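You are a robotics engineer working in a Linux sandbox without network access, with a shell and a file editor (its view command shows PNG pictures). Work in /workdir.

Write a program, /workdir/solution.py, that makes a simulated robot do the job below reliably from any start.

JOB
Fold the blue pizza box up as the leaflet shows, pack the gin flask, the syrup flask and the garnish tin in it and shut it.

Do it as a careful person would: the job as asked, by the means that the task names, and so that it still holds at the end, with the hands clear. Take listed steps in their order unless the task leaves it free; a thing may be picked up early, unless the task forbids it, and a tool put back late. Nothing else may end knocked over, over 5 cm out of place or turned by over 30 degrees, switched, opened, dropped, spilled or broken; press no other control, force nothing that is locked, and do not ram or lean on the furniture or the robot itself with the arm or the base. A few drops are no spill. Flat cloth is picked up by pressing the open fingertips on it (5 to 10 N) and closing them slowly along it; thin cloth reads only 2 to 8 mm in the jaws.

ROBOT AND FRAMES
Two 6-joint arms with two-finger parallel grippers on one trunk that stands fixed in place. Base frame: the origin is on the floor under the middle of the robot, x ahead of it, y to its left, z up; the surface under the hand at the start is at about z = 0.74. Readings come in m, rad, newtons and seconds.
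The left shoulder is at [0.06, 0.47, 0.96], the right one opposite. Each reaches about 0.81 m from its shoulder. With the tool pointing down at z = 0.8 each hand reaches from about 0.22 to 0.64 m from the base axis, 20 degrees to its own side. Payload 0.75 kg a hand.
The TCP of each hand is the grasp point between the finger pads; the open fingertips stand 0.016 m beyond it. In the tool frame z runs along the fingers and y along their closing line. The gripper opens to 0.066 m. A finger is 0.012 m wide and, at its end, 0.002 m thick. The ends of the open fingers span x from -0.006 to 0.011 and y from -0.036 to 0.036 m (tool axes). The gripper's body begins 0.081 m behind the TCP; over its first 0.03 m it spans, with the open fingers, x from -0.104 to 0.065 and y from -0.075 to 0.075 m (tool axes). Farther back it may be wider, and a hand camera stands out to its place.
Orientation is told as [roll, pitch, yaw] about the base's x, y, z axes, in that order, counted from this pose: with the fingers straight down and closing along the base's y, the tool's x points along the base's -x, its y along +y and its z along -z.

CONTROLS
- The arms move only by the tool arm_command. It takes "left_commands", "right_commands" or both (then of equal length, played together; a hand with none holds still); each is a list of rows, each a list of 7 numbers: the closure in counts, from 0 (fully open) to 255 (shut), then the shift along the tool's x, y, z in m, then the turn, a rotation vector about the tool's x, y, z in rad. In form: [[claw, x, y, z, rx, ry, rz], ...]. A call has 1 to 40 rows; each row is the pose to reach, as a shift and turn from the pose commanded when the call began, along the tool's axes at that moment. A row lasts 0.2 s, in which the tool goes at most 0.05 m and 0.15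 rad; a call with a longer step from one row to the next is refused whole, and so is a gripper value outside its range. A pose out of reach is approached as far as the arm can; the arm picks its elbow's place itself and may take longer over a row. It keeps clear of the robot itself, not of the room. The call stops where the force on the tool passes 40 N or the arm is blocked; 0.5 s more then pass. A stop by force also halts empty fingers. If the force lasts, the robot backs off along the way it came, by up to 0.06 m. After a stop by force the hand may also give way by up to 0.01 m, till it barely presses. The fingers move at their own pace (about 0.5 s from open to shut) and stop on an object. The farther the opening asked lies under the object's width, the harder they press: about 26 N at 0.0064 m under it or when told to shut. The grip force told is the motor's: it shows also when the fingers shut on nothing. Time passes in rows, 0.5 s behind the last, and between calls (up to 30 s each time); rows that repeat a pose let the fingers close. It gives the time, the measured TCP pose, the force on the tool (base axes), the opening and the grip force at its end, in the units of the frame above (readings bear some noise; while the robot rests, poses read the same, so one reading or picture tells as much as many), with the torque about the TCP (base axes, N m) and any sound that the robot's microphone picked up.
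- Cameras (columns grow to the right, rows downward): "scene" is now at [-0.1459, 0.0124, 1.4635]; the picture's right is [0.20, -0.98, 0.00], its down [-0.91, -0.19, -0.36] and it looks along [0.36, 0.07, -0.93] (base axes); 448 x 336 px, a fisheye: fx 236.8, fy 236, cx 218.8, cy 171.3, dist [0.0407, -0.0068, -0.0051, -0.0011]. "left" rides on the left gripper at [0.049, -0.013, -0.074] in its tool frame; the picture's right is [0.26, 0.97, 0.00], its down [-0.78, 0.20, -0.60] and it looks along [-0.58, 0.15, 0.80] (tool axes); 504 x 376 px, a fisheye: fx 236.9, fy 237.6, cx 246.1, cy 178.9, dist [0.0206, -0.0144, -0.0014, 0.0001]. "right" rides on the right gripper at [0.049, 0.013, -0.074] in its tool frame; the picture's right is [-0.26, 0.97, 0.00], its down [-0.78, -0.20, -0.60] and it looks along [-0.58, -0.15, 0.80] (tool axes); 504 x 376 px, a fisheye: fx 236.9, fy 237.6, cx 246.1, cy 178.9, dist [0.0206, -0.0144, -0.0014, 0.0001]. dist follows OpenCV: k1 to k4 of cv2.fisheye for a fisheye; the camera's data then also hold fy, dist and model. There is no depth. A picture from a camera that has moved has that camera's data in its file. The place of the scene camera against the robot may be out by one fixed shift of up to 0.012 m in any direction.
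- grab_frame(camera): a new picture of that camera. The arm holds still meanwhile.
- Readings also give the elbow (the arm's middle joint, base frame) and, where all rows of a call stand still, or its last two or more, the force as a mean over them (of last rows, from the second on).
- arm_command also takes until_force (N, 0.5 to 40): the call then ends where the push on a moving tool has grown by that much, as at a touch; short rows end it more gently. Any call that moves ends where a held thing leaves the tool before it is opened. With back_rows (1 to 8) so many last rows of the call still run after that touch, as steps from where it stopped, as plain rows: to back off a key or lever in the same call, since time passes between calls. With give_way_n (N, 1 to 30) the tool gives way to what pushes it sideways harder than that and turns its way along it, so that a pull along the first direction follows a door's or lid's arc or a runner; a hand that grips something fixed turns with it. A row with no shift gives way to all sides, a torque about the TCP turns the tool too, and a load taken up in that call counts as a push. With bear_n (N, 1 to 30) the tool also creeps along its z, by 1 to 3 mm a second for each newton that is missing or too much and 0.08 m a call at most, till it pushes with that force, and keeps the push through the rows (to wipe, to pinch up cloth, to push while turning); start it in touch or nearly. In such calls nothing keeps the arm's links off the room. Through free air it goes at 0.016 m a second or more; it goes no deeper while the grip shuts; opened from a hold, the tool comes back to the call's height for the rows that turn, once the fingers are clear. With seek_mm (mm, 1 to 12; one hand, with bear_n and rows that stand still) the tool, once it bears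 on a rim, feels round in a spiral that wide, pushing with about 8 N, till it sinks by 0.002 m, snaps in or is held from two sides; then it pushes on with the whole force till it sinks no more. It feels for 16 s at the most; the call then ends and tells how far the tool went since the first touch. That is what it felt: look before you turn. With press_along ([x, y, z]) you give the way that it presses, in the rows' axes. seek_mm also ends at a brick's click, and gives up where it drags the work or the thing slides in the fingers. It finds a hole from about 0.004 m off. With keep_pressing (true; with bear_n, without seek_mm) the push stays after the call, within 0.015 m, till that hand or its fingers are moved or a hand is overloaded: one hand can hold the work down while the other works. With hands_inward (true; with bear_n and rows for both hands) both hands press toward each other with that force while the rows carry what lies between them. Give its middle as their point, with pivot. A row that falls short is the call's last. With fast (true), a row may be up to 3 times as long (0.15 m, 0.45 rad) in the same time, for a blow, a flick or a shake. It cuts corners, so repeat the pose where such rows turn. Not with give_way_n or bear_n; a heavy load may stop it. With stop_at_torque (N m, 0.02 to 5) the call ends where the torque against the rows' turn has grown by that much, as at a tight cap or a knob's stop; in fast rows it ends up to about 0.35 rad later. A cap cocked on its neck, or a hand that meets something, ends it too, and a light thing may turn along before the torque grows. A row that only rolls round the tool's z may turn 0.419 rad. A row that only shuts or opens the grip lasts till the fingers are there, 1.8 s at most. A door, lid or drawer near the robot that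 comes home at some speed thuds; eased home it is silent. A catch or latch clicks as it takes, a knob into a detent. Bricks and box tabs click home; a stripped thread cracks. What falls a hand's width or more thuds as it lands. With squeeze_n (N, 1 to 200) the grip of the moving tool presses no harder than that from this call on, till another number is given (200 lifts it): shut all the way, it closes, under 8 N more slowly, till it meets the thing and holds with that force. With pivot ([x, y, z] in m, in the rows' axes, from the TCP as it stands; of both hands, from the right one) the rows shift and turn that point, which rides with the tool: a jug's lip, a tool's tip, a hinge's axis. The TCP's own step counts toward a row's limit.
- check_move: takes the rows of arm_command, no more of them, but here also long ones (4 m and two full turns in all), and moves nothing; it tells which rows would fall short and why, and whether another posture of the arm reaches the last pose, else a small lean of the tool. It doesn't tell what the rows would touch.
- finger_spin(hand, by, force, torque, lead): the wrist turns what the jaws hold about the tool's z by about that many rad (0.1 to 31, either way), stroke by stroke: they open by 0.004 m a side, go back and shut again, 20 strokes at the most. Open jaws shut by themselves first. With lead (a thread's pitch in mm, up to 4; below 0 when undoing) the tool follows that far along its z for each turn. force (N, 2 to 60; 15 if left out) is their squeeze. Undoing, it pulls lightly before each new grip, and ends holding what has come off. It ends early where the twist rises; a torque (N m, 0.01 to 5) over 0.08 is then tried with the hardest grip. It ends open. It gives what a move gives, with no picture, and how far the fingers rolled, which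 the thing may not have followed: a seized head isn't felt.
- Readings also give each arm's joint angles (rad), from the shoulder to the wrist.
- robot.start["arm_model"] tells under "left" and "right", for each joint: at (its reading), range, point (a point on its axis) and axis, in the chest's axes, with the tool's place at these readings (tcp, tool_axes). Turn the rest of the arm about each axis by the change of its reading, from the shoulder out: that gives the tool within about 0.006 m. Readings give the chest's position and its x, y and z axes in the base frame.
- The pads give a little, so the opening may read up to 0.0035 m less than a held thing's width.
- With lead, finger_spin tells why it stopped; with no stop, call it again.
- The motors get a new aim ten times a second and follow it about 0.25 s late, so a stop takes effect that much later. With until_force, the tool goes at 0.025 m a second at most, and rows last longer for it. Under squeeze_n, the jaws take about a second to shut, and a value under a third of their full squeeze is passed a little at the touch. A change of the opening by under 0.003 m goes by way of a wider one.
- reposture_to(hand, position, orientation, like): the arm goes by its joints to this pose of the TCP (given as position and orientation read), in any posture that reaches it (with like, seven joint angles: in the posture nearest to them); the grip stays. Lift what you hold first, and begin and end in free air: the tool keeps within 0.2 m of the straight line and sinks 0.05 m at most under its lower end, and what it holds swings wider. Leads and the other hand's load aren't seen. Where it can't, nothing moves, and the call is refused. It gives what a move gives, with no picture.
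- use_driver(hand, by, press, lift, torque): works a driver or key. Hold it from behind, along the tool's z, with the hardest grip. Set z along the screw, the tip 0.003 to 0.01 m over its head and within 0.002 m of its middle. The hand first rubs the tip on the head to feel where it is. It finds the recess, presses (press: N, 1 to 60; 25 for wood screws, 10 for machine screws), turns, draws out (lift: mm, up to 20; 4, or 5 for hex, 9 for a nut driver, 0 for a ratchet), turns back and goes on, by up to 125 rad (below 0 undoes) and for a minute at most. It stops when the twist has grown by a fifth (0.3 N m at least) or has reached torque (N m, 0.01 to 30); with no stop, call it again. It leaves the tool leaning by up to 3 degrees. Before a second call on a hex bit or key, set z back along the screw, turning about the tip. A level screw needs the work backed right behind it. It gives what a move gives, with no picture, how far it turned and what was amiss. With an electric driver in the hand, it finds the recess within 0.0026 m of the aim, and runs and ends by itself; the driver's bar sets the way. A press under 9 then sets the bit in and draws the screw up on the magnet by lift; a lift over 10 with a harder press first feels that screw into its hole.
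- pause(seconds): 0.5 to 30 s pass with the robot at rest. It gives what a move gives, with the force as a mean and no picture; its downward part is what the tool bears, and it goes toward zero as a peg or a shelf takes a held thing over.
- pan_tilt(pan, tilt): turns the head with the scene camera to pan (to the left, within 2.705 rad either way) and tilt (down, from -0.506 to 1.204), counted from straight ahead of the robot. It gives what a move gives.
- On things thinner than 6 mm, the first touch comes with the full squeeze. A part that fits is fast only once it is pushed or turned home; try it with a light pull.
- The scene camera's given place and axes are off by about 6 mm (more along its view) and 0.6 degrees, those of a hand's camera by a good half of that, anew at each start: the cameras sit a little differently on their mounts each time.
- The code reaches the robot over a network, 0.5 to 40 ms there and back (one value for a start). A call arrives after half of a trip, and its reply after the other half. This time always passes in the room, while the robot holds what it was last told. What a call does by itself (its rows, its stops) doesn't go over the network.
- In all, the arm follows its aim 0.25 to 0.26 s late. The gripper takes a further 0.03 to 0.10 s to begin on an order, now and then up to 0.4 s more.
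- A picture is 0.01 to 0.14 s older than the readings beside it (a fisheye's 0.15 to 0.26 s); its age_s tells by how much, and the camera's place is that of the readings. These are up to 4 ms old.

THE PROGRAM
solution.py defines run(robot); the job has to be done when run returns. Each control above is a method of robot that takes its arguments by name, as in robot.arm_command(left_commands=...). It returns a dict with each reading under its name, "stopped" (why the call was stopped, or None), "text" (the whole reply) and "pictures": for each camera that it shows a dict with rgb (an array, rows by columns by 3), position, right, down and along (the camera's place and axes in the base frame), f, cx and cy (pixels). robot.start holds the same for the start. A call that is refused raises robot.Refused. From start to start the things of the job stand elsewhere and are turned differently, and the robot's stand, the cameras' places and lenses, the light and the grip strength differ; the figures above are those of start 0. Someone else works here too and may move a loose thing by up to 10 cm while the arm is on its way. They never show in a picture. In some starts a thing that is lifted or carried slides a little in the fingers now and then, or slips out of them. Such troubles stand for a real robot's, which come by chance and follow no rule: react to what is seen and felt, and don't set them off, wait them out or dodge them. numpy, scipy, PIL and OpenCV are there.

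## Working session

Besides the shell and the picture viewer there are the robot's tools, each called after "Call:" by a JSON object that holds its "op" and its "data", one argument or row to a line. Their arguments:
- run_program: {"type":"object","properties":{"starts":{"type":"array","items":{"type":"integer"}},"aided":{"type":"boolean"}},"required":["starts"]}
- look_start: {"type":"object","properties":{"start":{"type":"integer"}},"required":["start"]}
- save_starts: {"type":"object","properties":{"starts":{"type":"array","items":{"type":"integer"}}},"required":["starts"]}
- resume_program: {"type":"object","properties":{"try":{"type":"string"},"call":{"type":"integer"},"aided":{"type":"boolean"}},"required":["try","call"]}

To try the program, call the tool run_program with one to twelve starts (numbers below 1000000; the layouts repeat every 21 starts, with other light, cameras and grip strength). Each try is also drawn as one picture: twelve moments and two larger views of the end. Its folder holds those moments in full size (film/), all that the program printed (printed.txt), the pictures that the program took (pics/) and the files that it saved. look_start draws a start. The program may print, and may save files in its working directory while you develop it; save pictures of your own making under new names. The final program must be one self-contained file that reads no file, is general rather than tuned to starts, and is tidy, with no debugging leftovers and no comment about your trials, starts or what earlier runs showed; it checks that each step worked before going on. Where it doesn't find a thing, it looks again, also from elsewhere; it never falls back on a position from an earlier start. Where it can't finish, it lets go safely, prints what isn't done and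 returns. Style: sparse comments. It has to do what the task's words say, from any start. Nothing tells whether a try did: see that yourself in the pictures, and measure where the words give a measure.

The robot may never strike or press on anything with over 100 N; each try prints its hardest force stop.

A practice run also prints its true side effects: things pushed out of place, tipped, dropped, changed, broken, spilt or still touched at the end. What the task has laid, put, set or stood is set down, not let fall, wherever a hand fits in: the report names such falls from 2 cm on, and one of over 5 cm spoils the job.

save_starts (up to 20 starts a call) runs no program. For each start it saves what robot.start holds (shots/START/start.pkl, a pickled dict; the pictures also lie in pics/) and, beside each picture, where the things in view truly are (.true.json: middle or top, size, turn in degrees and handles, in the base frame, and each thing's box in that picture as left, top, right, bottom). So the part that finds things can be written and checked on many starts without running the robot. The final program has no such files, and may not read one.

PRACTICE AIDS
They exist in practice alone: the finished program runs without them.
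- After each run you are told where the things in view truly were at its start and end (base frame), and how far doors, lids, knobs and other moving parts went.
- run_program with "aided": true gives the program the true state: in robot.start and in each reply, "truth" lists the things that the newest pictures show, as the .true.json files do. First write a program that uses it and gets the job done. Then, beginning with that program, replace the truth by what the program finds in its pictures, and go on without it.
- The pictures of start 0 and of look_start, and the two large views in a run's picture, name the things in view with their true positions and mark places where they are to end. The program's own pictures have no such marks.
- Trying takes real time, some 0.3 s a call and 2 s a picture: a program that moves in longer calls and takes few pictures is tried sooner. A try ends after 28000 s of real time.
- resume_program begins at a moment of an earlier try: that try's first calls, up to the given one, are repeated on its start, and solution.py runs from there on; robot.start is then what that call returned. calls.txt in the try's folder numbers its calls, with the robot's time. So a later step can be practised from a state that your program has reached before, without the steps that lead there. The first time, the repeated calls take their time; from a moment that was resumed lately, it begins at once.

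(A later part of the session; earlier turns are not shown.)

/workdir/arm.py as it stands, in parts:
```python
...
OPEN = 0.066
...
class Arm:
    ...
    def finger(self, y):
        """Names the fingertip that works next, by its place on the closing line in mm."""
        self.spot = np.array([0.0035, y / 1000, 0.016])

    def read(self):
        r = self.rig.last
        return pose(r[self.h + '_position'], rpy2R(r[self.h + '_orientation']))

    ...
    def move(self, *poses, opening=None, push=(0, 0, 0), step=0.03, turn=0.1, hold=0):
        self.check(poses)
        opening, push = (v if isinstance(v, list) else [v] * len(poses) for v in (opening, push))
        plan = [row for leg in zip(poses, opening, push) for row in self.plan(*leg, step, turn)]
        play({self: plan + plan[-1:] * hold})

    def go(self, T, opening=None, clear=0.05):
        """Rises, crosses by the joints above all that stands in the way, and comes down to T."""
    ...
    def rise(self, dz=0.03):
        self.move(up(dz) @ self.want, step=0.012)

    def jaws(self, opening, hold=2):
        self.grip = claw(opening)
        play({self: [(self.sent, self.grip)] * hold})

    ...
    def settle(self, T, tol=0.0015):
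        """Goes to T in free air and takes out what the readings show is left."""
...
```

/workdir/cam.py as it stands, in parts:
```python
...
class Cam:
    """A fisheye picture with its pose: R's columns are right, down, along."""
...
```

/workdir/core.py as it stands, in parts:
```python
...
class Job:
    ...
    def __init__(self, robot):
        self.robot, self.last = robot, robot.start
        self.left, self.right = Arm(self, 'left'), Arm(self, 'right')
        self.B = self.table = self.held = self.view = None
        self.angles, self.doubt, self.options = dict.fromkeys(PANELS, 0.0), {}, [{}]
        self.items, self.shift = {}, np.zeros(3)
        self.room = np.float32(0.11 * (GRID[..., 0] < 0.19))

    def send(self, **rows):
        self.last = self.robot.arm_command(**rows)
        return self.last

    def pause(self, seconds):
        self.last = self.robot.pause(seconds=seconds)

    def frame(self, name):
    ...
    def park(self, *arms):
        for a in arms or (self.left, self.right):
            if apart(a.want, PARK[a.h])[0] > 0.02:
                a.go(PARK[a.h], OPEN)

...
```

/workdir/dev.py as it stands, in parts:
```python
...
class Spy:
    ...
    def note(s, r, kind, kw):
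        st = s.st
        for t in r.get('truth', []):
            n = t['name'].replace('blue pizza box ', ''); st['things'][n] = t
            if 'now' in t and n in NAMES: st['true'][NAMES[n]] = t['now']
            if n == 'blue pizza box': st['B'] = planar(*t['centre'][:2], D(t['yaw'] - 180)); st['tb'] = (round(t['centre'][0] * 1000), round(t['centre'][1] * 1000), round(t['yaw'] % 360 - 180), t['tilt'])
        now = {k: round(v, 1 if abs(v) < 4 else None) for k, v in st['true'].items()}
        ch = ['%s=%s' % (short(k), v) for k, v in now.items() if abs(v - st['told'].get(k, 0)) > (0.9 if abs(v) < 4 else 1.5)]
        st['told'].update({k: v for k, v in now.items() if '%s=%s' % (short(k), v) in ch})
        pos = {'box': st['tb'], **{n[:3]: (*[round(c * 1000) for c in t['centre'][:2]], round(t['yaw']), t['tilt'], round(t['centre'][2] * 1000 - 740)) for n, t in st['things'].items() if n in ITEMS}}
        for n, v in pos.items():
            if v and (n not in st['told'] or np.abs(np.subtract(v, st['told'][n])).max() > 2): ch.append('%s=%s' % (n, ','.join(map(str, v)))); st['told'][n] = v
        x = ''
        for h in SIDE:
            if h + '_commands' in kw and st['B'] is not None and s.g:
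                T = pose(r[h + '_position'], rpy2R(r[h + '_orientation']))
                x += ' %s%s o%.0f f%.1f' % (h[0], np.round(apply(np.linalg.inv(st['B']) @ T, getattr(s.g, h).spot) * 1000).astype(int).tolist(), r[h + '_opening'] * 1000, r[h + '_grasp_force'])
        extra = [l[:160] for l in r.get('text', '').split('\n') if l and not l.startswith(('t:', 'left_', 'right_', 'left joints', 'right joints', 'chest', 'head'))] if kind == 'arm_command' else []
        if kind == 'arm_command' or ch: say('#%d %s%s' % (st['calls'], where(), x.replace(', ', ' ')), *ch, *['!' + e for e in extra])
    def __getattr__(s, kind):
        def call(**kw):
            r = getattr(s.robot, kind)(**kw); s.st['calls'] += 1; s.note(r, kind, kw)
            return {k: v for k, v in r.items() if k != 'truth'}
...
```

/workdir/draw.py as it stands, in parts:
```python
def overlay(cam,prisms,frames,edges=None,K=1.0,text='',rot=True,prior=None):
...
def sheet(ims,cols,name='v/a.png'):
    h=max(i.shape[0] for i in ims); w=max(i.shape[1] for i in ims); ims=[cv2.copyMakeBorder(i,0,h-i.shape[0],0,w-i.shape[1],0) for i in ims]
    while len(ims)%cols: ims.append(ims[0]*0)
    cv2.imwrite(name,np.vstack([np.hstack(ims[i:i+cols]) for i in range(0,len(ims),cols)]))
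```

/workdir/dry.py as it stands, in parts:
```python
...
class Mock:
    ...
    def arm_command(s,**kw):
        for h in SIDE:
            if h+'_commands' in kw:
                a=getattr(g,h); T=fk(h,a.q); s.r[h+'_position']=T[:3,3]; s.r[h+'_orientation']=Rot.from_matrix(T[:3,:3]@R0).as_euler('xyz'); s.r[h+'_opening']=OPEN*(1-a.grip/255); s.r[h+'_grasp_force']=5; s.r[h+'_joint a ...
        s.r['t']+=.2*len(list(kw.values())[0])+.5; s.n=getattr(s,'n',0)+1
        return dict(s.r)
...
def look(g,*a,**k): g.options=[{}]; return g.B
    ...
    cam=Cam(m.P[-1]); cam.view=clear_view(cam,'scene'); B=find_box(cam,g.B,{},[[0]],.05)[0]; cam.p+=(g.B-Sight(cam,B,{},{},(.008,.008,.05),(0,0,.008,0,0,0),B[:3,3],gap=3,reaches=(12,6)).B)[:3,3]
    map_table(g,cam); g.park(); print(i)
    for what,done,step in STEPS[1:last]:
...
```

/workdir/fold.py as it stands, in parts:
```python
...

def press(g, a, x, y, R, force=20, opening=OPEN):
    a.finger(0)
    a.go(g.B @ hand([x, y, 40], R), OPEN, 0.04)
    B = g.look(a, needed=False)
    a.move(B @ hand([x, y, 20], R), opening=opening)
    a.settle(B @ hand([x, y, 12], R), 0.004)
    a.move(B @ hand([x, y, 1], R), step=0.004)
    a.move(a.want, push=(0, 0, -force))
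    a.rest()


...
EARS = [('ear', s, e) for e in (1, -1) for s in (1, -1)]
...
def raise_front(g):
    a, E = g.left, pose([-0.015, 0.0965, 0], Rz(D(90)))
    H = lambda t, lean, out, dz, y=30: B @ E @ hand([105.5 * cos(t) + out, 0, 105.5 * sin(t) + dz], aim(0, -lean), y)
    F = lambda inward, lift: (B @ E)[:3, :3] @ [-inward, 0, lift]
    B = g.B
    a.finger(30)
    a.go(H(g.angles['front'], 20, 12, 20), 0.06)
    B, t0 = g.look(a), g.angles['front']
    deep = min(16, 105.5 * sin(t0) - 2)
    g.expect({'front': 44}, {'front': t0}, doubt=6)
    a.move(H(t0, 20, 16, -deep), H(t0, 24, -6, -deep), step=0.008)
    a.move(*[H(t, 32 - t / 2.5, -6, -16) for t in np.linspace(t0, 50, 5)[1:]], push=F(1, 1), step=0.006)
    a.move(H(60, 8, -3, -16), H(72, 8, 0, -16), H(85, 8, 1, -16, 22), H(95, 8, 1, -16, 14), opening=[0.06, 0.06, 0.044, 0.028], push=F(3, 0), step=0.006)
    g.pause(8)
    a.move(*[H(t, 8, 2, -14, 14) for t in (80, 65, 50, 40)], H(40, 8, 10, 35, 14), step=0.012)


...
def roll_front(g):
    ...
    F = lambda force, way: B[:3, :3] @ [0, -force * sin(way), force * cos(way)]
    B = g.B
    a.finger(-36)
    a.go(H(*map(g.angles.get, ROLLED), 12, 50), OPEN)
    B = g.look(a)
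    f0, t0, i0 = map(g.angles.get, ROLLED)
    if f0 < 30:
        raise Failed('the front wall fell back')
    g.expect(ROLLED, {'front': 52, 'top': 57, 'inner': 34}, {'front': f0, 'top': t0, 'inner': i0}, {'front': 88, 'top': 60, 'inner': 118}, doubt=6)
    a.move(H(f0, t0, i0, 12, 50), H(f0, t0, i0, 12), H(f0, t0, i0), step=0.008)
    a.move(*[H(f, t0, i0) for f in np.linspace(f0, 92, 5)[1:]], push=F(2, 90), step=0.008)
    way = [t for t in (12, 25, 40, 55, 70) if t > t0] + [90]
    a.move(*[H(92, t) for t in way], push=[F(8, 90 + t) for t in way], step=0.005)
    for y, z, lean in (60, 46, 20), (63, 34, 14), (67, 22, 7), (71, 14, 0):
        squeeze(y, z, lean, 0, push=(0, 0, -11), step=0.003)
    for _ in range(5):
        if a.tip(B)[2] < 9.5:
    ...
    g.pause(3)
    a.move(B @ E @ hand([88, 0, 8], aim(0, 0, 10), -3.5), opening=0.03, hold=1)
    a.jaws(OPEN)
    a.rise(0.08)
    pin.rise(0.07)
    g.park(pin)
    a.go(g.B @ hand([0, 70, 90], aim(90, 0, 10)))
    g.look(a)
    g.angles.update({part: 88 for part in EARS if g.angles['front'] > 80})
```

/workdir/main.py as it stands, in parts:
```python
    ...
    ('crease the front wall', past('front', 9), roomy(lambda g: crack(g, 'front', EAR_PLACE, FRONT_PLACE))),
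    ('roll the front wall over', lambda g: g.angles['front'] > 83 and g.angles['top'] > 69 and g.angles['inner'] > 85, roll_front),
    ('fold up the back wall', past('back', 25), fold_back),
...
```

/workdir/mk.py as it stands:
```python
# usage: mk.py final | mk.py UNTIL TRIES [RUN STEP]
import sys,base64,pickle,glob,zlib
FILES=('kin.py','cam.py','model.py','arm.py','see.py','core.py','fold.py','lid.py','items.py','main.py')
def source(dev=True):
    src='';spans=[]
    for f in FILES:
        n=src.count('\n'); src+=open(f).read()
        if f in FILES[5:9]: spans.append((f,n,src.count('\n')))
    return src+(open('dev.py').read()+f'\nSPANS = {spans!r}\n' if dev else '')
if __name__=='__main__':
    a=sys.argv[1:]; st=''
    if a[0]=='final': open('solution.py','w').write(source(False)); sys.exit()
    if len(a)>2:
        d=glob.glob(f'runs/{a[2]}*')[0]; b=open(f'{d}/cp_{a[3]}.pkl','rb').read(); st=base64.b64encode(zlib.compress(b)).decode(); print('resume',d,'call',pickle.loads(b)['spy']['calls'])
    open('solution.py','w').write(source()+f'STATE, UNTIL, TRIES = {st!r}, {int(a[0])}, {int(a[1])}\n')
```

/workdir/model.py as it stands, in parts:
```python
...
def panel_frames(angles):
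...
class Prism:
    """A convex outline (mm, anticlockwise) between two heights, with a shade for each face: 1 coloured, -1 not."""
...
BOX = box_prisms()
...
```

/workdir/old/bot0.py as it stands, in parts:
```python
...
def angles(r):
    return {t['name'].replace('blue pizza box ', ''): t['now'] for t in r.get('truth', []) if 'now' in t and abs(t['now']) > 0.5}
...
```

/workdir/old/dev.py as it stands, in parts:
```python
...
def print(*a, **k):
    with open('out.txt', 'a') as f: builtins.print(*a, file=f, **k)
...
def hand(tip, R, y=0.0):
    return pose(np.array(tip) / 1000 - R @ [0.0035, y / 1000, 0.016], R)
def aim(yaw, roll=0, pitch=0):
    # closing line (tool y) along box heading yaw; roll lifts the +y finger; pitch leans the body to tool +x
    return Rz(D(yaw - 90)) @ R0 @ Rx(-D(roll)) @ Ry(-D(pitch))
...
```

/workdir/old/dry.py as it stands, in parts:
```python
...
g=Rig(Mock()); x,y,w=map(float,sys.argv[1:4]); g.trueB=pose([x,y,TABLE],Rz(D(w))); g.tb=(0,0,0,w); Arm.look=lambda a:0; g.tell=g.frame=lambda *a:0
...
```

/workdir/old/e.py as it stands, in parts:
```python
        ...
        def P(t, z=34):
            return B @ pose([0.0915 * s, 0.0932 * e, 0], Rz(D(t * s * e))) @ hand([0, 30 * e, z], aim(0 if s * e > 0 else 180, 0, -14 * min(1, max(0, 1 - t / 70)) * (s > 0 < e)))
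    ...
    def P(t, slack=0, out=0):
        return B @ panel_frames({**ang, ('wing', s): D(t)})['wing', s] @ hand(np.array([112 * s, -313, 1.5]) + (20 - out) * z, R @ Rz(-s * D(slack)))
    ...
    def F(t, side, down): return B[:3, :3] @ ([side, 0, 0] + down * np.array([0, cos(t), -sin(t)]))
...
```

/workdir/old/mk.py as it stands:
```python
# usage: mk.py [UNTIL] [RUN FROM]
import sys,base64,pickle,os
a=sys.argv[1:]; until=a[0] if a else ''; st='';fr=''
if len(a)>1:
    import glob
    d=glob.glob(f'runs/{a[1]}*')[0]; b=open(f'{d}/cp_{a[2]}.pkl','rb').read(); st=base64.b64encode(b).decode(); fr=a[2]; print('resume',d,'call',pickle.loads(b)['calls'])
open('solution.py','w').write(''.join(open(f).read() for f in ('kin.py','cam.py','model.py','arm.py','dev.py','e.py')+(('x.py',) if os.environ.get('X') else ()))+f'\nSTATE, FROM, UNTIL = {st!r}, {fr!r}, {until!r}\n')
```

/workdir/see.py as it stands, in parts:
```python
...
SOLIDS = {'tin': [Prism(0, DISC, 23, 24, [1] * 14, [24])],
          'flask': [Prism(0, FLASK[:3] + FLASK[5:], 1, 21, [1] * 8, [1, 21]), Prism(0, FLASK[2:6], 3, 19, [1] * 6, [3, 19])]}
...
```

```bash
cd /workdir; cat > o.sh <<'E'
# usage: o.sh [run-glob] [from-step] : compact log
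for d in $(ls -d runs/${1:-*} | tail -${3:-1}); do echo $d; sed -n "/^-- ${2:-}/,\$p" $d/out.txt | sed 's/<[a-z_]*:[0-9]*//; s/ f0\.[0-2]//g; s/ o66//g; s/look:[0-9]* //; s/; the commanded pose is now the measured one//' | grep -Ev '^#[0-9]+ (park|press):[0-9]+ [lr]\[[^]]*\]( o[0-9]+)?$' | cut -c1-170; done
E
sh o.sh; ls -l --time-style=full-iso runs/071*/cp* runs/071*/solution.py| cut -c25-100
```

```text
runs/071_start0
-- 6 crease the front wall: call 219 t 445
   see #222 watch:93 184/185 odd1 local[5 -2 0] world[5 -2] -0 
   items #223 survey:102 gin[8 1 2] syr[3 0 -2] gar[0 1 0]
#224 take_wall:69 r[101 -63 73] o41
   see #226 116/120 odd3 local[-1 -1 -2] world[3 -1] -0 
#227 take_wall:71 r[96 -62 23] o41
#228 take_wall:72 r[91 -61 22] o2 f26.1 s+=89 box=379,-122,4,0
#229 slide:79 r[92 -61 22] o2 f25.7 box=362,-123,0,0
   see #232 181/184 odd4 local[2 0 -2] world[0 -1] -0 s-:86(91)
#238 crack:108 r[92 -37 105] o2 f26.0 back=-2.6 s-=90 front=33 box=361,-107,-1,33
#240 crack:110 r[92 -51 71] o2 f26.5 front=18 box=361,-118,0,18
#241 crack:111 l[2 107 70] o3
#242 park:45 l[-107 387 350] lid=-1.4
#243 crack:113 r[92 -60 25] o2 f26.2 back=-1.1 front=16 box=363,-124,0,1
#244 slide:79 r[92 -61 24] o2 f25.9 lid=-0.2 box=362,-107,3,0
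#245 crack:117 r[91 -60 24] o30 back=-0.1 s+=87
#246 crack:118 r[88 -59 73] o30
#247 crack:119 r[1 108 111]
   see #249 172/174 odd5 local[0 1 1] world[-2 0] -0 front:16(16)
-- 7 roll the front wall over: call 249 t 502
   see #252 84/86 odd1 local[0 0 1] world[-1 0] -0 
#260 raise_front:239 l[-15 208 49] o60
   see #262 95/98 odd0 local[1 1 1] world[0 0] -0 
#263 raise_front:243 l[-12 191 15] o60
#264 raise_front:244 l[-13 158 67] o60 f1.1 front=44 top=8 inner=7
#265 raise_front:245 l[-13 105 87] o28 f1.6 s+=85 front=90 e-+=90 e++=90
#267 raise_front:247 l[-12 203 103] o28 front=46 top=0.9 e-+=86 e++=84 inner=1.1
#268 roll_front:274 l[-18 193 96]
   see #270 73/78 odd1 local[3 3 2] world[2 2] -0 s+:91(85) front:48(46)
#271 roll_front:280 l[-16 177 56]
#272 roll_front:281 l[-15 102 84] front=86 top=3.3 e-+=89 e++=89 inner=2.7
#273 roll_front:283 l[-15 71 53] f1.3 s+=89 top=90 inner=12
#274 squeeze:269 l[-17 63 40] o41 f1.0 s-=92 s+=91 front=89 top=98 e-+=93 e++=93 inner=19
#275 squeeze:269 l[-18 65 27] o37 f0.9 e++=91 inner=38
#276 squeeze:269 l[-20 70 13] o32 e-+=91 inner=56
#277 squeeze:269 l[-21 72 6] o28 f2.4 inner=62
#278 squeeze:269 l[-21 78 4] o20 f14.0 top=81 inner=86
#279 squeeze:269 l[-22 84 4] o13 f11.5 s+=89 top=71 inner=104
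#280 squeeze:269 l[-21 90 4] o8 f20.6 inner=109
#281 squeeze:269 l[-21 90 4] o8 f20.4 top=76 inner=105
#282 squeeze:269 l[-21 90 4] o10 f24.4 inner=103
#284 roll_front:297 l[-21 94 5] o30 top=78 inner=101
#285 roll_front:298 l[-21 94 6]
#286 roll_front:299 l[-19 91 87]
#287 roll_front:300 r[-8 -14 73] box=360,-112,3,0
#289 roll_front:302 l[0 74 83]
   see #291 102/104 odd1 local[1 3 -1] world[2 5] -0 front:92(90) top:61(79) inner:118(100)
   see #294 NO MATCH
   see #294 NO MATCH
#297 press:26 r[-8 -13 7] f0.4
#298 press:27 r[-7 -14 6] f0.3
#300 roll_front:274 l[-18 103 87]
   see #302 81/90 odd1 local[2 -1 -1] world[2 1] -0 top:61(79) inner:118(100)
#303 roll_front:280 l[-17 97 35] o63 top=80 inner=99 !heard: click, click
#304 roll_front:281 l[-17 97 35] o63 front=91 box=363,-113,3,0
#305 roll_front:283 l[-18 98 35] o63 box=366,-118,2,0 !stops so far: 1, the hardest at 40 N !stopped in row 9 (left hand): the force on the tool passed its limit at 40 N 
   FAILED roll_front:283 stopped in row 9 (left hand): the force on the tool passed its limit at 40 N (the readings are from after the stop)
#306 let_go:118 r[-4 -33 62] !stops so far: 1, the hardest at 40 N
#307 let_go:118 l[-27 111 87] box=367,-121,2,0 !stops so far: 1, the hardest at 40 N
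#308 park:45 l[-103 358 352] !stops so far: 1, the hardest at 40 N
#309 park:45 r[-133 -301 335] !stops so far: 1, the hardest at 40 N
   see #310 watch:93 221/223 odd2 local[6 -3 0] world[6 -3] 0 front:86(90) top:62(80) inner:120(99)
   items #311 survey:102 gin[8 1 2] syr[3 0 -2] gar[0 1 0]
GAVE UP roll the front wall over tries
END back=0 s-=91 s+=89 front=90 e--=86 e+-=87 top=80 e-+=90 e++=90 inner=99 lid=-0 flap=0 w+=0 w-=1
 520702 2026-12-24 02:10:08.094998445 +0000 runs/071_start0/cp_6.pkl
 520728 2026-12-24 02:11:04.855711493 +0000 runs/071_start0/cp_7.pkl
  86235 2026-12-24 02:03:02.800175401 +0000 runs/071_start0/solution.py
```

```bash
cd /workdir && cat > pv.py <<'E'
# usage: pv.py RUN scale cols call... : logged pictures with fit (yellow) / prior (magenta); suffix n = no overlay
import sys,glob,pickle,zlib
from mk import source
exec(source(False)+open('draw.py').read())
def load(run): return pickle.load(open(glob.glob(f'runs/{run}*/log.pkl')[0],'rb'))
def cam_of(e):
    c=Cam.__new__(Cam); vars(c).update(e['cam']); c.rgb=cv2.imdecode(c.rgb,1); c.view=np.frombuffer(zlib.decompress(c.view),np.uint8).reshape(c.rgb.shape[:2]).astype(np.float32); return c
fr=lambda B,a:{k:B@F for k,F in panel_frames(a).items()}
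if __name__=='__main__':
    K=float(sys.argv[2]); ims=[]
    for n in sys.argv[4:]:
        run,_,n=n.rpartition(':'); L=load(run or sys.argv[1])
        e=[e for e in L if e['call']==int(n.rstrip('n'))][-1]; c=cam_of(e); rot=c.rgb.shape[1]==504
        if n[-1]=='n': im=overlay(c,BOX,None,None,K,n,rot)
        elif 'args' in e:
            A=e['args']; im=overlay(c,BOX,e['fit'] and fr(*e['fit']),None,K,n,rot,None if e['fit'] else fr(A['places'][0],{**A['angles'],**A['options'][0]}))
        else:
            its=dict([e['item']]) if 'item' in e else e['items']; P=[];F={}
            for k,T in its.items():
                for p in SOLIDS[k.split()[1]]: q=Prism.__new__(Prism); vars(q).update(vars(p),part=k); P.append(q); F[k]=T
            im=overlay(c,P,F or None,None,K,n,rot)
        ims.append(im)
    sheet(ims,int(sys.argv[3]))
E
python3 pv.py 071 1 3 291 294 302
```

```text
(no output)
```

View /workdir/v/a.png

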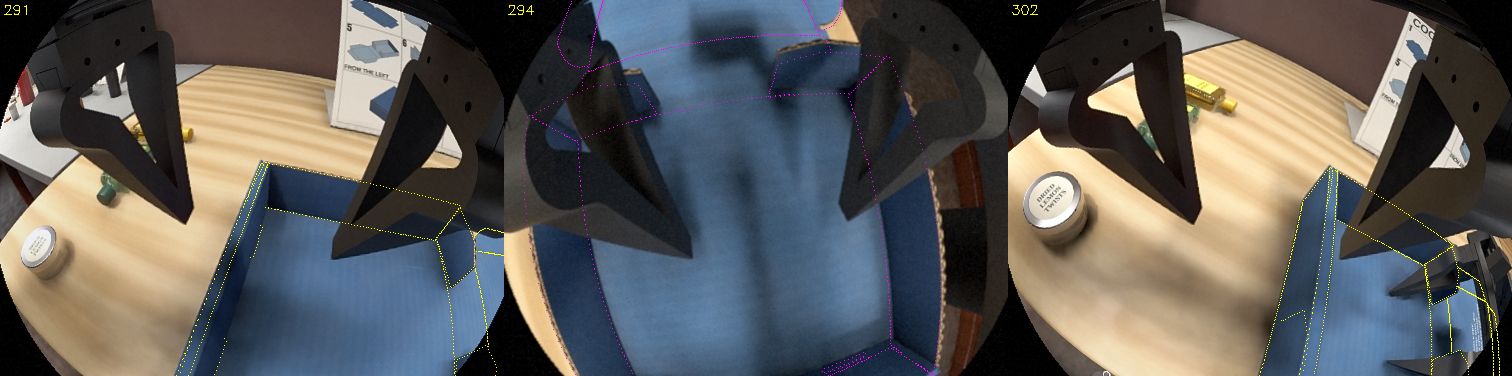

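```bash
cd /workdir && python3 - <<'E'
s=open('fold.py').read()
s=s.replace('''def press(g, a, x, y, R, force=20, opening=OPEN):
    a.finger(0)
    a.go(g.B @ hand([x, y, 40], R), OPEN, 0.04)
    B = g.look(a, needed=False)
    a.move(B @ hand([x, y, 20], R), opening=opening)
    a.settle(B @ hand([x, y, 12], R), 0.004)
    a.move(B @ hand([x, y, 1], R), step=0.004)
''','''def press(g, a, x, y, R, force=20, opening=OPEN, z=3):
    a.finger(0)
    a.go(g.B @ hand([x, y, z + 37], R), OPEN, 0.04)
    B = g.look(a, needed=False)
    a.move(B @ hand([x, y, z + 17], R), opening=opening)
    a.settle(B @ hand([x, y, z + 9], R), 0.004)
    a.move(B @ hand([x, y, z - 2], R), step=0.004)
''')
s=s.replace(", {'front': 88, 'top': 60, 'inner': 118}, doubt=6)",", doubt=6)")
s=s.replace('''    g.angles.update({part: 88 for part in EARS if g.angles['front'] > 80})
''','''    g.angles.update({part: 88 for part in EARS if rolled(g)})


def rolled(g):
    return g.angles['front'] > 80 and g.angles['top'] + g.angles['inner'] > 160


def seat_tabs(g):
    """Presses the rolled wall down from above, and squeezes it if that does not click the tabs home."""
    a = g.left
    press(g, a, 0, 92, aim(180, 0, -15), 18, z=54)
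    a.rise()
    for x in 45, -45:
        if g.clicks < 2:
            H = lambda z, lean=0: B @ hand([x, 92, z], aim(90, -lean, 10))
            B = g.B
            a.go(H(75), 0.05)
            B = g.look(a)
            a.move(H(75), H(12), step=0.012)
            a.jaws(0.004, 4)
            a.move(H(10), H(10, -8), push=(0, 0, -15), turn=0.04)
            a.jaws(0.03)
            a.rise(0.07)
''')
open('fold.py','w').write(s)
s=open('core.py').read()
s=s.replace("self.items, self.shift = {}, np.zeros(3)","self.items, self.shift, self.clicks = {}, np.zeros(3), 0")
s=s.replace('''    def send(self, **rows):
        self.last = self.robot.arm_command(**rows)
        return self.last

    def pause(self, seconds):
        self.last = self.robot.pause(seconds=seconds)
''','''    def note(self, reply):
        self.last = reply
        self.clicks += sum(line.count('click') for line in reply['text'].split('\\n') if line.startswith('heard'))
        return reply

    def send(self, **rows):
        return self.note(self.robot.arm_command(**rows))

    def pause(self, seconds):
        self.note(self.robot.pause(seconds=seconds))
''')
open('core.py','w').write(s)
s=open('main.py').read()
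s=s.replace("""lambda g: g.angles['front'] > 83 and g.angles['top'] > 69 and g.angles['inner'] > 85, roll_front),""","""rolled, roll_front),
    ('click the tabs home', lambda g: g.clicks >= 2, seat_tabs),""")
open('main.py','w').write(s)
s=open('dev.py').read()
s=s.replace("if kind == 'arm_command' else []","if kind in ('arm_command', 'pause') else []").replace("'chest', 'head'))","'chest', 'head', 'stops so far'))").replace("if kind == 'arm_command' or ch:","if kind == 'arm_command' or ch or extra:")
open('dev.py','w').write(s)
s=open('dry.py').read()
s=s.replace("g.park(); print(i)","g.park(); g.clicks=2; print(i)")
open('dry.py','w').write(s)
E
python3 dry.py 3 14 | cut -c1-600; python3 mk.py 99 2
```

```text
3
   t 764 calls 303 cpu 4 {'scoop:139<fold_side:166 room': -7, 'shut:159 wrist': np.float64(2.91), 'shut:161 wrist': np.float64(2.91)}
14
   t 800 calls 321 cpu 4 {'shut:159 wrist': np.float64(2.91), 'shut:161 wrist': np.float64(2.91)}
```

Call:
{"op": "run_program", "data": {
  "starts": [3,8,12,17],
  "aided": true
}}

```text
start 3: the program ran to its end; ended at 898 s after 472 calls; force stops 0; side effects: none; picture: runs/072_start3/film.png
truly, at the start (base frame, m): blue pizza box middle [0.352, -0.12, 0.741], turned 174.0 degrees; gin flask middle [0.299, 0.174, 0.751], turned 25.0 degrees; blue pizza box inside top [0.352, -0.122, 0.743], turned 174.0 degrees; syrup flask middle [0.469, 0.218, 0.751], turned -167.0 degrees; garnish tin middle [0.309, 0.311, 0.752], turned 52.0 degrees; blue pizza box front wall middle [0.365, 0.002, 0.741], turned to -0.0 degrees (shut 90.0, open 0.0); blue pizza box right side middle [0.236, -0.108, 0.741], turned to 0.0 degrees (shut 90.0, open 0.0); blue pizza box left side middle [0.469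, -0.132, 0.741], turned to 0.0 degrees (shut 90.0, open 0.0); blue pizza box wall top middle [0.368, 0.03, 0.741], turned to -0.0 degrees (shut 90.0, open 0.0); blue pizza box back wall middle [0.34, -0.242, 0.741], turned to -0.0 degrees (shut 90.0, open 0.0); blue pizza box right front ear middle [0.248, 0.014, 0.741], turned to -0.0 degrees (shut 90.0, open 0.0); blue pizza box inner wall middle [0.371, 0.059, 0.741], turned to 0.0 degrees (shut 90.0, open 0.0); blue pizza box left front ear middle [0.481, -0.01, 0.741], turned to -0.0 degrees (shut 90.0, open 0.0); blue pizza box right back ear middle [0.223, -0.229, 0.741], turned to 0.0 degrees (shut 90.0, open 0.0); blue pizza box left back ear middle [0.456, -0.253, 0.741], turned to 0.0 degrees (shut 90.0, open 0.0); leaflet middle [0.643, -0.186, 0.873], turned -92.0 degrees
truly, at the end (base frame, m): blue pizza box middle [0.359, -0.045, 0.741], turned 178.0 degrees; gin flask middle [0.393, -0.035, 0.754], turned 180.0 degrees; blue pizza box inside top [0.359, -0.047, 0.743], turned 178.0 degrees; syrup flask middle [0.327, -0.025, 0.754], turned 178.0 degrees; garnish tin middle [0.355, -0.103, 0.755], turned -175.0 degrees; blue pizza box lid flap middle [0.35, -0.373, 0.76], turned to 71.7 degrees (shut 90.0, open 0.0); blue pizza box right lid wing middle [0.255, -0.277, 0.772], turned to 56.9 degrees (shut 90.0, open 0.0); blue pizza box lid middle [0.353, -0.273, 0.756], turned to -45.4 degrees (shut 90.0, open 0.0); blue pizza box left lid wing middle [0.451, -0.282, 0.772], turned to 56.1 degrees (shut 90.0, open 0.0); blue pizza box wall top middle [0.362, 0.048, 0.793], turned to 80.5 degrees (shut 90.0, open 0.0); blue pizza box front wall middle [0.362, 0.052, 0.767], turned to 89.5 degrees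 (shut 90.0, open 0.0); blue pizza box inner wall middle [0.362, 0.045, 0.769], turned to 98.6 degrees (shut 90.0, open 0.0); blue pizza box right back ear middle [0.294, -0.138, 0.766], turned to 87.6 degrees (shut 90.0, open 0.0); blue pizza box back wall middle [0.356, -0.162, 0.757], turned to 36.0 degrees (shut 90.0, open 0.0); siphon spout middle [0.442, 0.53, 0.778], turned -90.0 degrees
truly, parts that move: blue pizza box front wall turns from 90 (shut) to 0 (open) degrees: -0 at the start, -3.5 to 90.5 on the way, 89.5 at the end; blue pizza box right side turns from 90 (shut) to 0 (open) degrees: 0 at the start, 0 to 158.9 on the way, 91.3 at the end; blue pizza box left side turns from 90 (shut) to 0 (open) degrees: 0 at the start, 0 to 159.4 on the way, 91.1 at the end; blue pizza box wall top turns from 90 (shut) to 0 (open) degrees: -0 at the start, -0.1 to 98.1 on the way, 80.5 at the end; blue pizza box back wall turns from 90 (shut) to 0 (open) degrees: -0 at the start, -2.6 to 90.5 on the way, 36 at the end; blue pizza box right front ear turns from 90 (shut) to 0 (open) degrees: -0 at the start, -71.7 to 144.1 on the way, 89.9 at the end; blue pizza box inner wall turns from 90 (shut) to 0 (open) degrees: 0 at the start, 0 to 110.1 on the way, 98.6 at the end; blue pizza box left front ear turns from 90 (shut) to 0 (open) degrees: -0 at the start, -73 to 145.1 on the way, 89.9 at the end

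start 8: the program ran to its end; ended at 137 s after 92 calls; force stops 0; side effects: none; picture: runs/072_start8/film.png
truly, at the start (base frame, m): blue pizza box middle [0.457, -0.306, 0.741], turned 170.0 degrees; gin flask middle [0.511, -0.029, 0.751], turned 49.0 degrees; blue pizza box inside top [0.457, -0.307, 0.743], turned 170.0 degrees; syrup flask middle [0.479, 0.099, 0.751], turned 2.0 degrees; garnish tin middle [0.308, -0.048, 0.752], turned -178.0 degrees; blue pizza box right side middle [0.342, -0.285, 0.741], turned to 0.0 degrees (shut 90.0, open 0.0); blue pizza box right front ear middle [0.364, -0.164, 0.741], turned to -0.0 degrees (shut 90.0, open 0.0); blue pizza box front wall middle [0.479, -0.185, 0.741], turned to -0.0 degrees (shut 90.0, open 0.0); blue pizza box wall top middle [0.484, -0.157, 0.741], turned to -0.0 degrees (shut 90.0, open 0.0); blue pizza box right back ear middle [0.32, -0.404, 0.741], turned to 0.0 degrees (shut 90.0, open 0.0); blue pizza box back wall middle [0.435, -0.426, 0.741], turned to -0.0 degrees (shut 90.0, open 0.0); blue pizza box inner wall middle [0.489, -0.129, 0.741], turned to 0.0 degrees (shut 90.0, open 0.0); blue pizza box left side middle [0.572, -0.327, 0.741], turned to 0.0 degrees (shut 90.0, open 0.0); blue pizza box left front ear middle [0.594, -0.206, 0.741], turned to -0.0 degrees (shut 90.0, open 0.0); blue pizza box left back ear middle [0.55, -0.446, 0.741], turned to 0.0 degrees (shut 90.0, open 0.0); blue pizza box right lid wing middle [0.308, -0.525, 0.741], turned to 0.0 degrees (shut 90.0, open 0.0)
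truly, at the end (base frame, m): blue pizza box middle [0.416, -0.211, 0.742], turned 157.0 degrees; gin flask middle [0.535, 0.135, 0.751], turned 28.0 degrees; blue pizza box inside top [0.415, -0.213, 0.743], turned 157.0 degrees; syrup flask middle [0.443, 0.142, 0.751], turned 58.0 degrees; garnish tin middle [0.272, 0.133, 0.752], turned 151.0 degrees; blue pizza box right lid wing middle [0.222, -0.393, 0.742], turned to 0.1 degrees (shut 90.0, open 0.0); blue pizza box lid middle [0.322, -0.431, 0.741], turned to 0.0 degrees (shut 90.0, open 0.0); blue pizza box lid flap middle [0.278, -0.535, 0.742], turned to 0.2 degrees (shut 90.0, open 0.0); blue pizza box right back ear middle [0.26, -0.277, 0.742], turned to 0.0 degrees (shut 90.0, open 0.0); blue pizza box back wall middle [0.368, -0.324, 0.742], turned to -0.0 degrees (shut 90.0, open 0.0); blue pizza box left lid wing middle [0.419, -0.476, 0.742], turned to 0.1 degrees (shut 90.0, open 0.0); blue pizza box left back ear middle [0.476, -0.369, 0.742], turned to 0.0 degrees (shut 90.0, open 0.0); siphon spout middle [0.542, 0.33, 0.778], turned -90.0 degrees; blue pizza box right side middle [0.308, -0.165, 0.742], turned to 0.0 degrees (shut 90.0, open 0.0)
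truly, parts that move: blue pizza box right side turns from 90 (shut) to 0 (open) degrees: 0 at the start, 0 to 0 on the way, 0 at the end; blue pizza box right front ear turns from 90 (shut) to 0 (open) degrees: -0 at the start, -0 to -0 on the way, 0 at the end; blue pizza box front wall turns from 90 (shut) to 0 (open) degrees: -0 at the start, -0 to -0 on the way, 0 at the end; blue pizza box wall top turns from 90 (shut) to 0 (open) degrees: -0 at the start, -0 to -0 on the way, -0 at the end; blue pizza box right back ear turns from 90 (shut) to 0 (open) degrees: 0 at the start, 0 to 0 on the way, 0 at the end; blue pizza box back wall turns from 90 (shut) to 0 (open) degrees: -0 at the start, -0.1 to -0 on the way, -0 at the end; blue pizza box inner wall turns from 90 (shut) to 0 (open) degrees: 0 at the start, 0 to 0 on the way, 0 at the end; blue pizza box left side turns from 90 (shut) to 0 (open) degrees: 0 at the start, 0 to 0 on the way, 0 at the end

start 12: the program ran to its end; ended at 1054 s after 559 calls; force stops 0; side effects: none; picture: runs/072_start12/film.png
truly, at the start (base frame, m): blue pizza box middle [0.321, -0.162, 0.741], turned 170.0 degrees; gin flask middle [0.354, 0.23, 0.751], turned 14.0 degrees; blue pizza box inside top [0.32, -0.164, 0.743], turned 170.0 degrees; syrup flask middle [0.596, 0.126, 0.751], turned 80.0 degrees; garnish tin middle [0.452, 0.112, 0.752], turned 22.0 degrees; blue pizza box front wall middle [0.342, -0.041, 0.741], turned to -0.0 degrees (shut 90.0, open 0.0); blue pizza box inner wall middle [0.352, 0.015, 0.741], turned to 0.0 degrees (shut 90.0, open 0.0); blue pizza box wall top middle [0.347, -0.013, 0.741], turned to -0.0 degrees (shut 90.0, open 0.0); blue pizza box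 left side middle [0.436, -0.182, 0.741], turned to 0.0 degrees (shut 90.0, open 0.0); blue pizza box right side middle [0.205, -0.142, 0.741], turned to -0.0 degrees (shut 90.0, open 0.0); blue pizza box left front ear middle [0.457, -0.062, 0.741], turned to -0.0 degrees (shut 90.0, open 0.0); blue pizza box right front ear middle [0.227, -0.021, 0.741], turned to -0.0 degrees (shut 90.0, open 0.0); blue pizza box back wall middle [0.299, -0.282, 0.741], turned to -0.0 degrees (shut 90.0, open 0.0); blue pizza box left back ear middle [0.415, -0.302, 0.741], turned to 0.0 degrees (shut 90.0, open 0.0); blue pizza box right back ear middle [0.184, -0.262, 0.741], turned to 0.0 degrees (shut 90.0, open 0.0); blue pizza box lid middle [0.279, -0.398, 0.741], turned to 0.0 degrees (shut 90.0, open 0.0)
truly, at the end (base frame, m): blue pizza box inside top [0.354, -0.028, 0.743], turned 179.0 degrees; blue pizza box wall top middle [0.355, 0.067, 0.793], turned to 80.9 degrees (shut 90.0, open 0.0); blue pizza box front wall middle [0.355, 0.071, 0.767], turned to 89.5 degrees (shut 90.0, open 0.0); blue pizza box inner wall middle [0.355, 0.064, 0.768], turned to 98.2 degrees (shut 90.0, open 0.0); blue pizza box back wall middle [0.353, -0.123, 0.767], turned to 90.5 degrees (shut 90.0, open 0.0); siphon spout middle [0.492, 0.48, 0.778], turned -90.0 degrees
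truly, parts that move: blue pizza box front wall turns from 90 (shut) to 0 (open) degrees: -0 at the start, -4.9 to 90.5 on the way, 89.5 at the end; blue pizza box inner wall turns from 90 (shut) to 0 (open) degrees: 0 at the start, 0 to 109.8 on the way, 98.2 at the end; blue pizza box wall top turns from 90 (shut) to 0 (open) degrees: -0 at the start, -0.1 to 98.4 on the way, 80.9 at the end; blue pizza box left side turns from 90 (shut) to 0 (open) degrees: 0 at the start, 0 to 160.3 on the way, 89.9 at the end; blue pizza box right side turns from 90 (shut) to 0 (open) degrees: -0 at the start, -0 to 155.1 on the way, 89.9 at the end; blue pizza box left front ear turns from 90 (shut) to 0 (open) degrees: -0 at the start, -76.1 to 139 on the way, 89.6 at the end; blue pizza box right front ear turns from 90 (shut) to 0 (open) degrees: -0 at the start, -60.1 to 143.4 on the way, 89.6 at the end; blue pizza box back wall turns from 90 (shut) to 0 (open) degrees: -0 at the start, -2.7 to 90.5 on the way, 90.5 at the end

start 17: the program ran to its end; ended at 1032 s after 549 calls; force stops 0; side effects: none; picture: runs/072_start17/film.png
truly, at the start (base frame, m): blue pizza box middle [0.37, -0.305, 0.741], turned -151.0 degrees; gin flask middle [0.338, -0.016, 0.751], turned -109.0 degrees; blue pizza box inside top [0.371, -0.307, 0.743], turned -151.0 degrees; syrup flask middle [0.527, 0.112, 0.751], turned 76.0 degrees; garnish tin middle [0.449, 0.031, 0.752], turned -33.0 degrees; blue pizza box back wall middle [0.429, -0.412, 0.741], turned to -0.0 degrees (shut 90.0, open 0.0); blue pizza box left back ear middle [0.531, -0.355, 0.741], turned to 0.0 degrees (shut 90.0, open 0.0); blue pizza box lid middle [0.485, -0.515, 0.741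], turned to 0.0 degrees (shut 90.0, open 0.0); blue pizza box right back ear middle [0.326, -0.468, 0.741], turned to 0.0 degrees (shut 90.0, open 0.0); blue pizza box left lid wing middle [0.58, -0.466, 0.741], turned to 0.0 degrees (shut 90.0, open 0.0); blue pizza box left side middle [0.472, -0.249, 0.741], turned to 0.0 degrees (shut 90.0, open 0.0); blue pizza box right lid wing middle [0.393, -0.569, 0.741], turned to 0.0 degrees (shut 90.0, open 0.0); blue pizza box right side middle [0.267, -0.361, 0.741], turned to 0.0 degrees (shut 90.0, open 0.0); blue pizza box lid flap middle [0.539, -0.613, 0.741], turned to 0.0 degrees (shut 90.0, open 0.0); blue pizza box front wall middle [0.311, -0.198, 0.741], turned to -0.0 degrees (shut 90.0, open 0.0); leaflet middle [0.734, -0.27, 0.873], turned -95.0 degrees
truly, at the end (base frame, m): blue pizza box inside top [0.364, -0.042, 0.743], turned -177.0 degrees; blue pizza box wall top middle [0.359, 0.053, 0.793], turned to 79.8 degrees (shut 90.0, open 0.0); riser tube middle [0.49, 0.48, 0.831], turned -90.0 degrees; siphon spout middle [0.492, 0.38, 0.778], turned -90.0 degrees; blue pizza box front wall middle [0.359, 0.056, 0.767], turned to 89.5 degrees (shut 90.0, open 0.0); blue pizza box inner wall middle [0.36, 0.049, 0.769], turned to 99.3 degrees (shut 90.0, open 0.0); blue pizza box back wall middle [0.369, -0.137, 0.767], turned to 90.4 degrees (shut 90.0, open 0.0)
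truly, parts that move: blue pizza box back wall turns from 90 (shut) to 0 (open) degrees: -0 at the start, -2.8 to 90.5 on the way, 90.4 at the end; blue pizza box left back ear turns from 90 (shut) to 0 (open) degrees: 0 at the start, -73.2 to 146.5 on the way, 90 at the end; blue pizza box lid turns from 90 (shut) to 0 (open) degrees: 0 at the start, -1.5 to 91.9 on the way, 91.9 at the end; blue pizza box right back ear turns from 90 (shut) to 0 (open) degrees: 0 at the start, -72.2 to 145.9 on the way, 86.5 at the end; blue pizza box left lid wing turns from 90 (shut) to 0 (open) degrees: 0 at the start, 0 to 113.2 on the way, 88.1 at the end; blue pizza box left side turns from 90 (shut) to 0 (open) degrees: 0 at the start, 0 to 159.5 on the way, 91.1 at the end; blue pizza box right lid wing turns from 90 (shut) to 0 (open) degrees: 0 at the start, 0 to 119.8 on the way, 88 at the end; blue pizza box right side turns from 90 (shut) to 0 (open) degrees: 0 at the start, 0 to 159.2 on the way, 89.8 at the end
```

```bash
cd /workdir && ls && cat o.sh && ls -d */*072* 2>/dev/null; wc -l *.py
```

```text
arm.py
cam.py
core.py
dev.py
draw.py
dry.py
e069.py
fold.py
half.txt
items.py
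kin.py
lay.py
lib.py
lid.py
main.py
mk.py
model.py
o.sh
old
pics
pv.py
runs
see.py
sheet.py
shots
solution.py
start0
t.py
t2.py
v
# usage: o.sh [run-glob] [from-step] : compact log
for d in $(ls -d runs/${1:-*} | tail -${3:-1}); do echo $d; sed -n "/^-- ${2:-}/,\$p" $d/out.txt | sed 's/<[a-z_]*:[0-9]*//; s/ f0\.[0-2]//g; s/ o66//g; s/look:[0-9]* //; s/; the commanded pose is now the measured one//' | grep -Ev '^#[0-9]+ (park|press):[0-9]+ [lr]\[[^]]*\]( o[0-9]+)?$' | cut -c1-170; done
runs/072_start12
runs/072_start17
runs/072_start3
runs/072_start8
   234 arm.py
    43 cam.py
   153 core.py
    99 dev.py
    17 draw.py
    47 dry.py
   319 e069.py
   326 fold.py
   159 items.py
    88 kin.py
    16 lay.py
     4 lib.py
   195 lid.py
    66 main.py
    15 mk.py
   143 model.py
    23 pv.py
   283 see.py
    14 sheet.py
  1792 solution.py
    14 t.py
    27 t2.py
  4077 total
```

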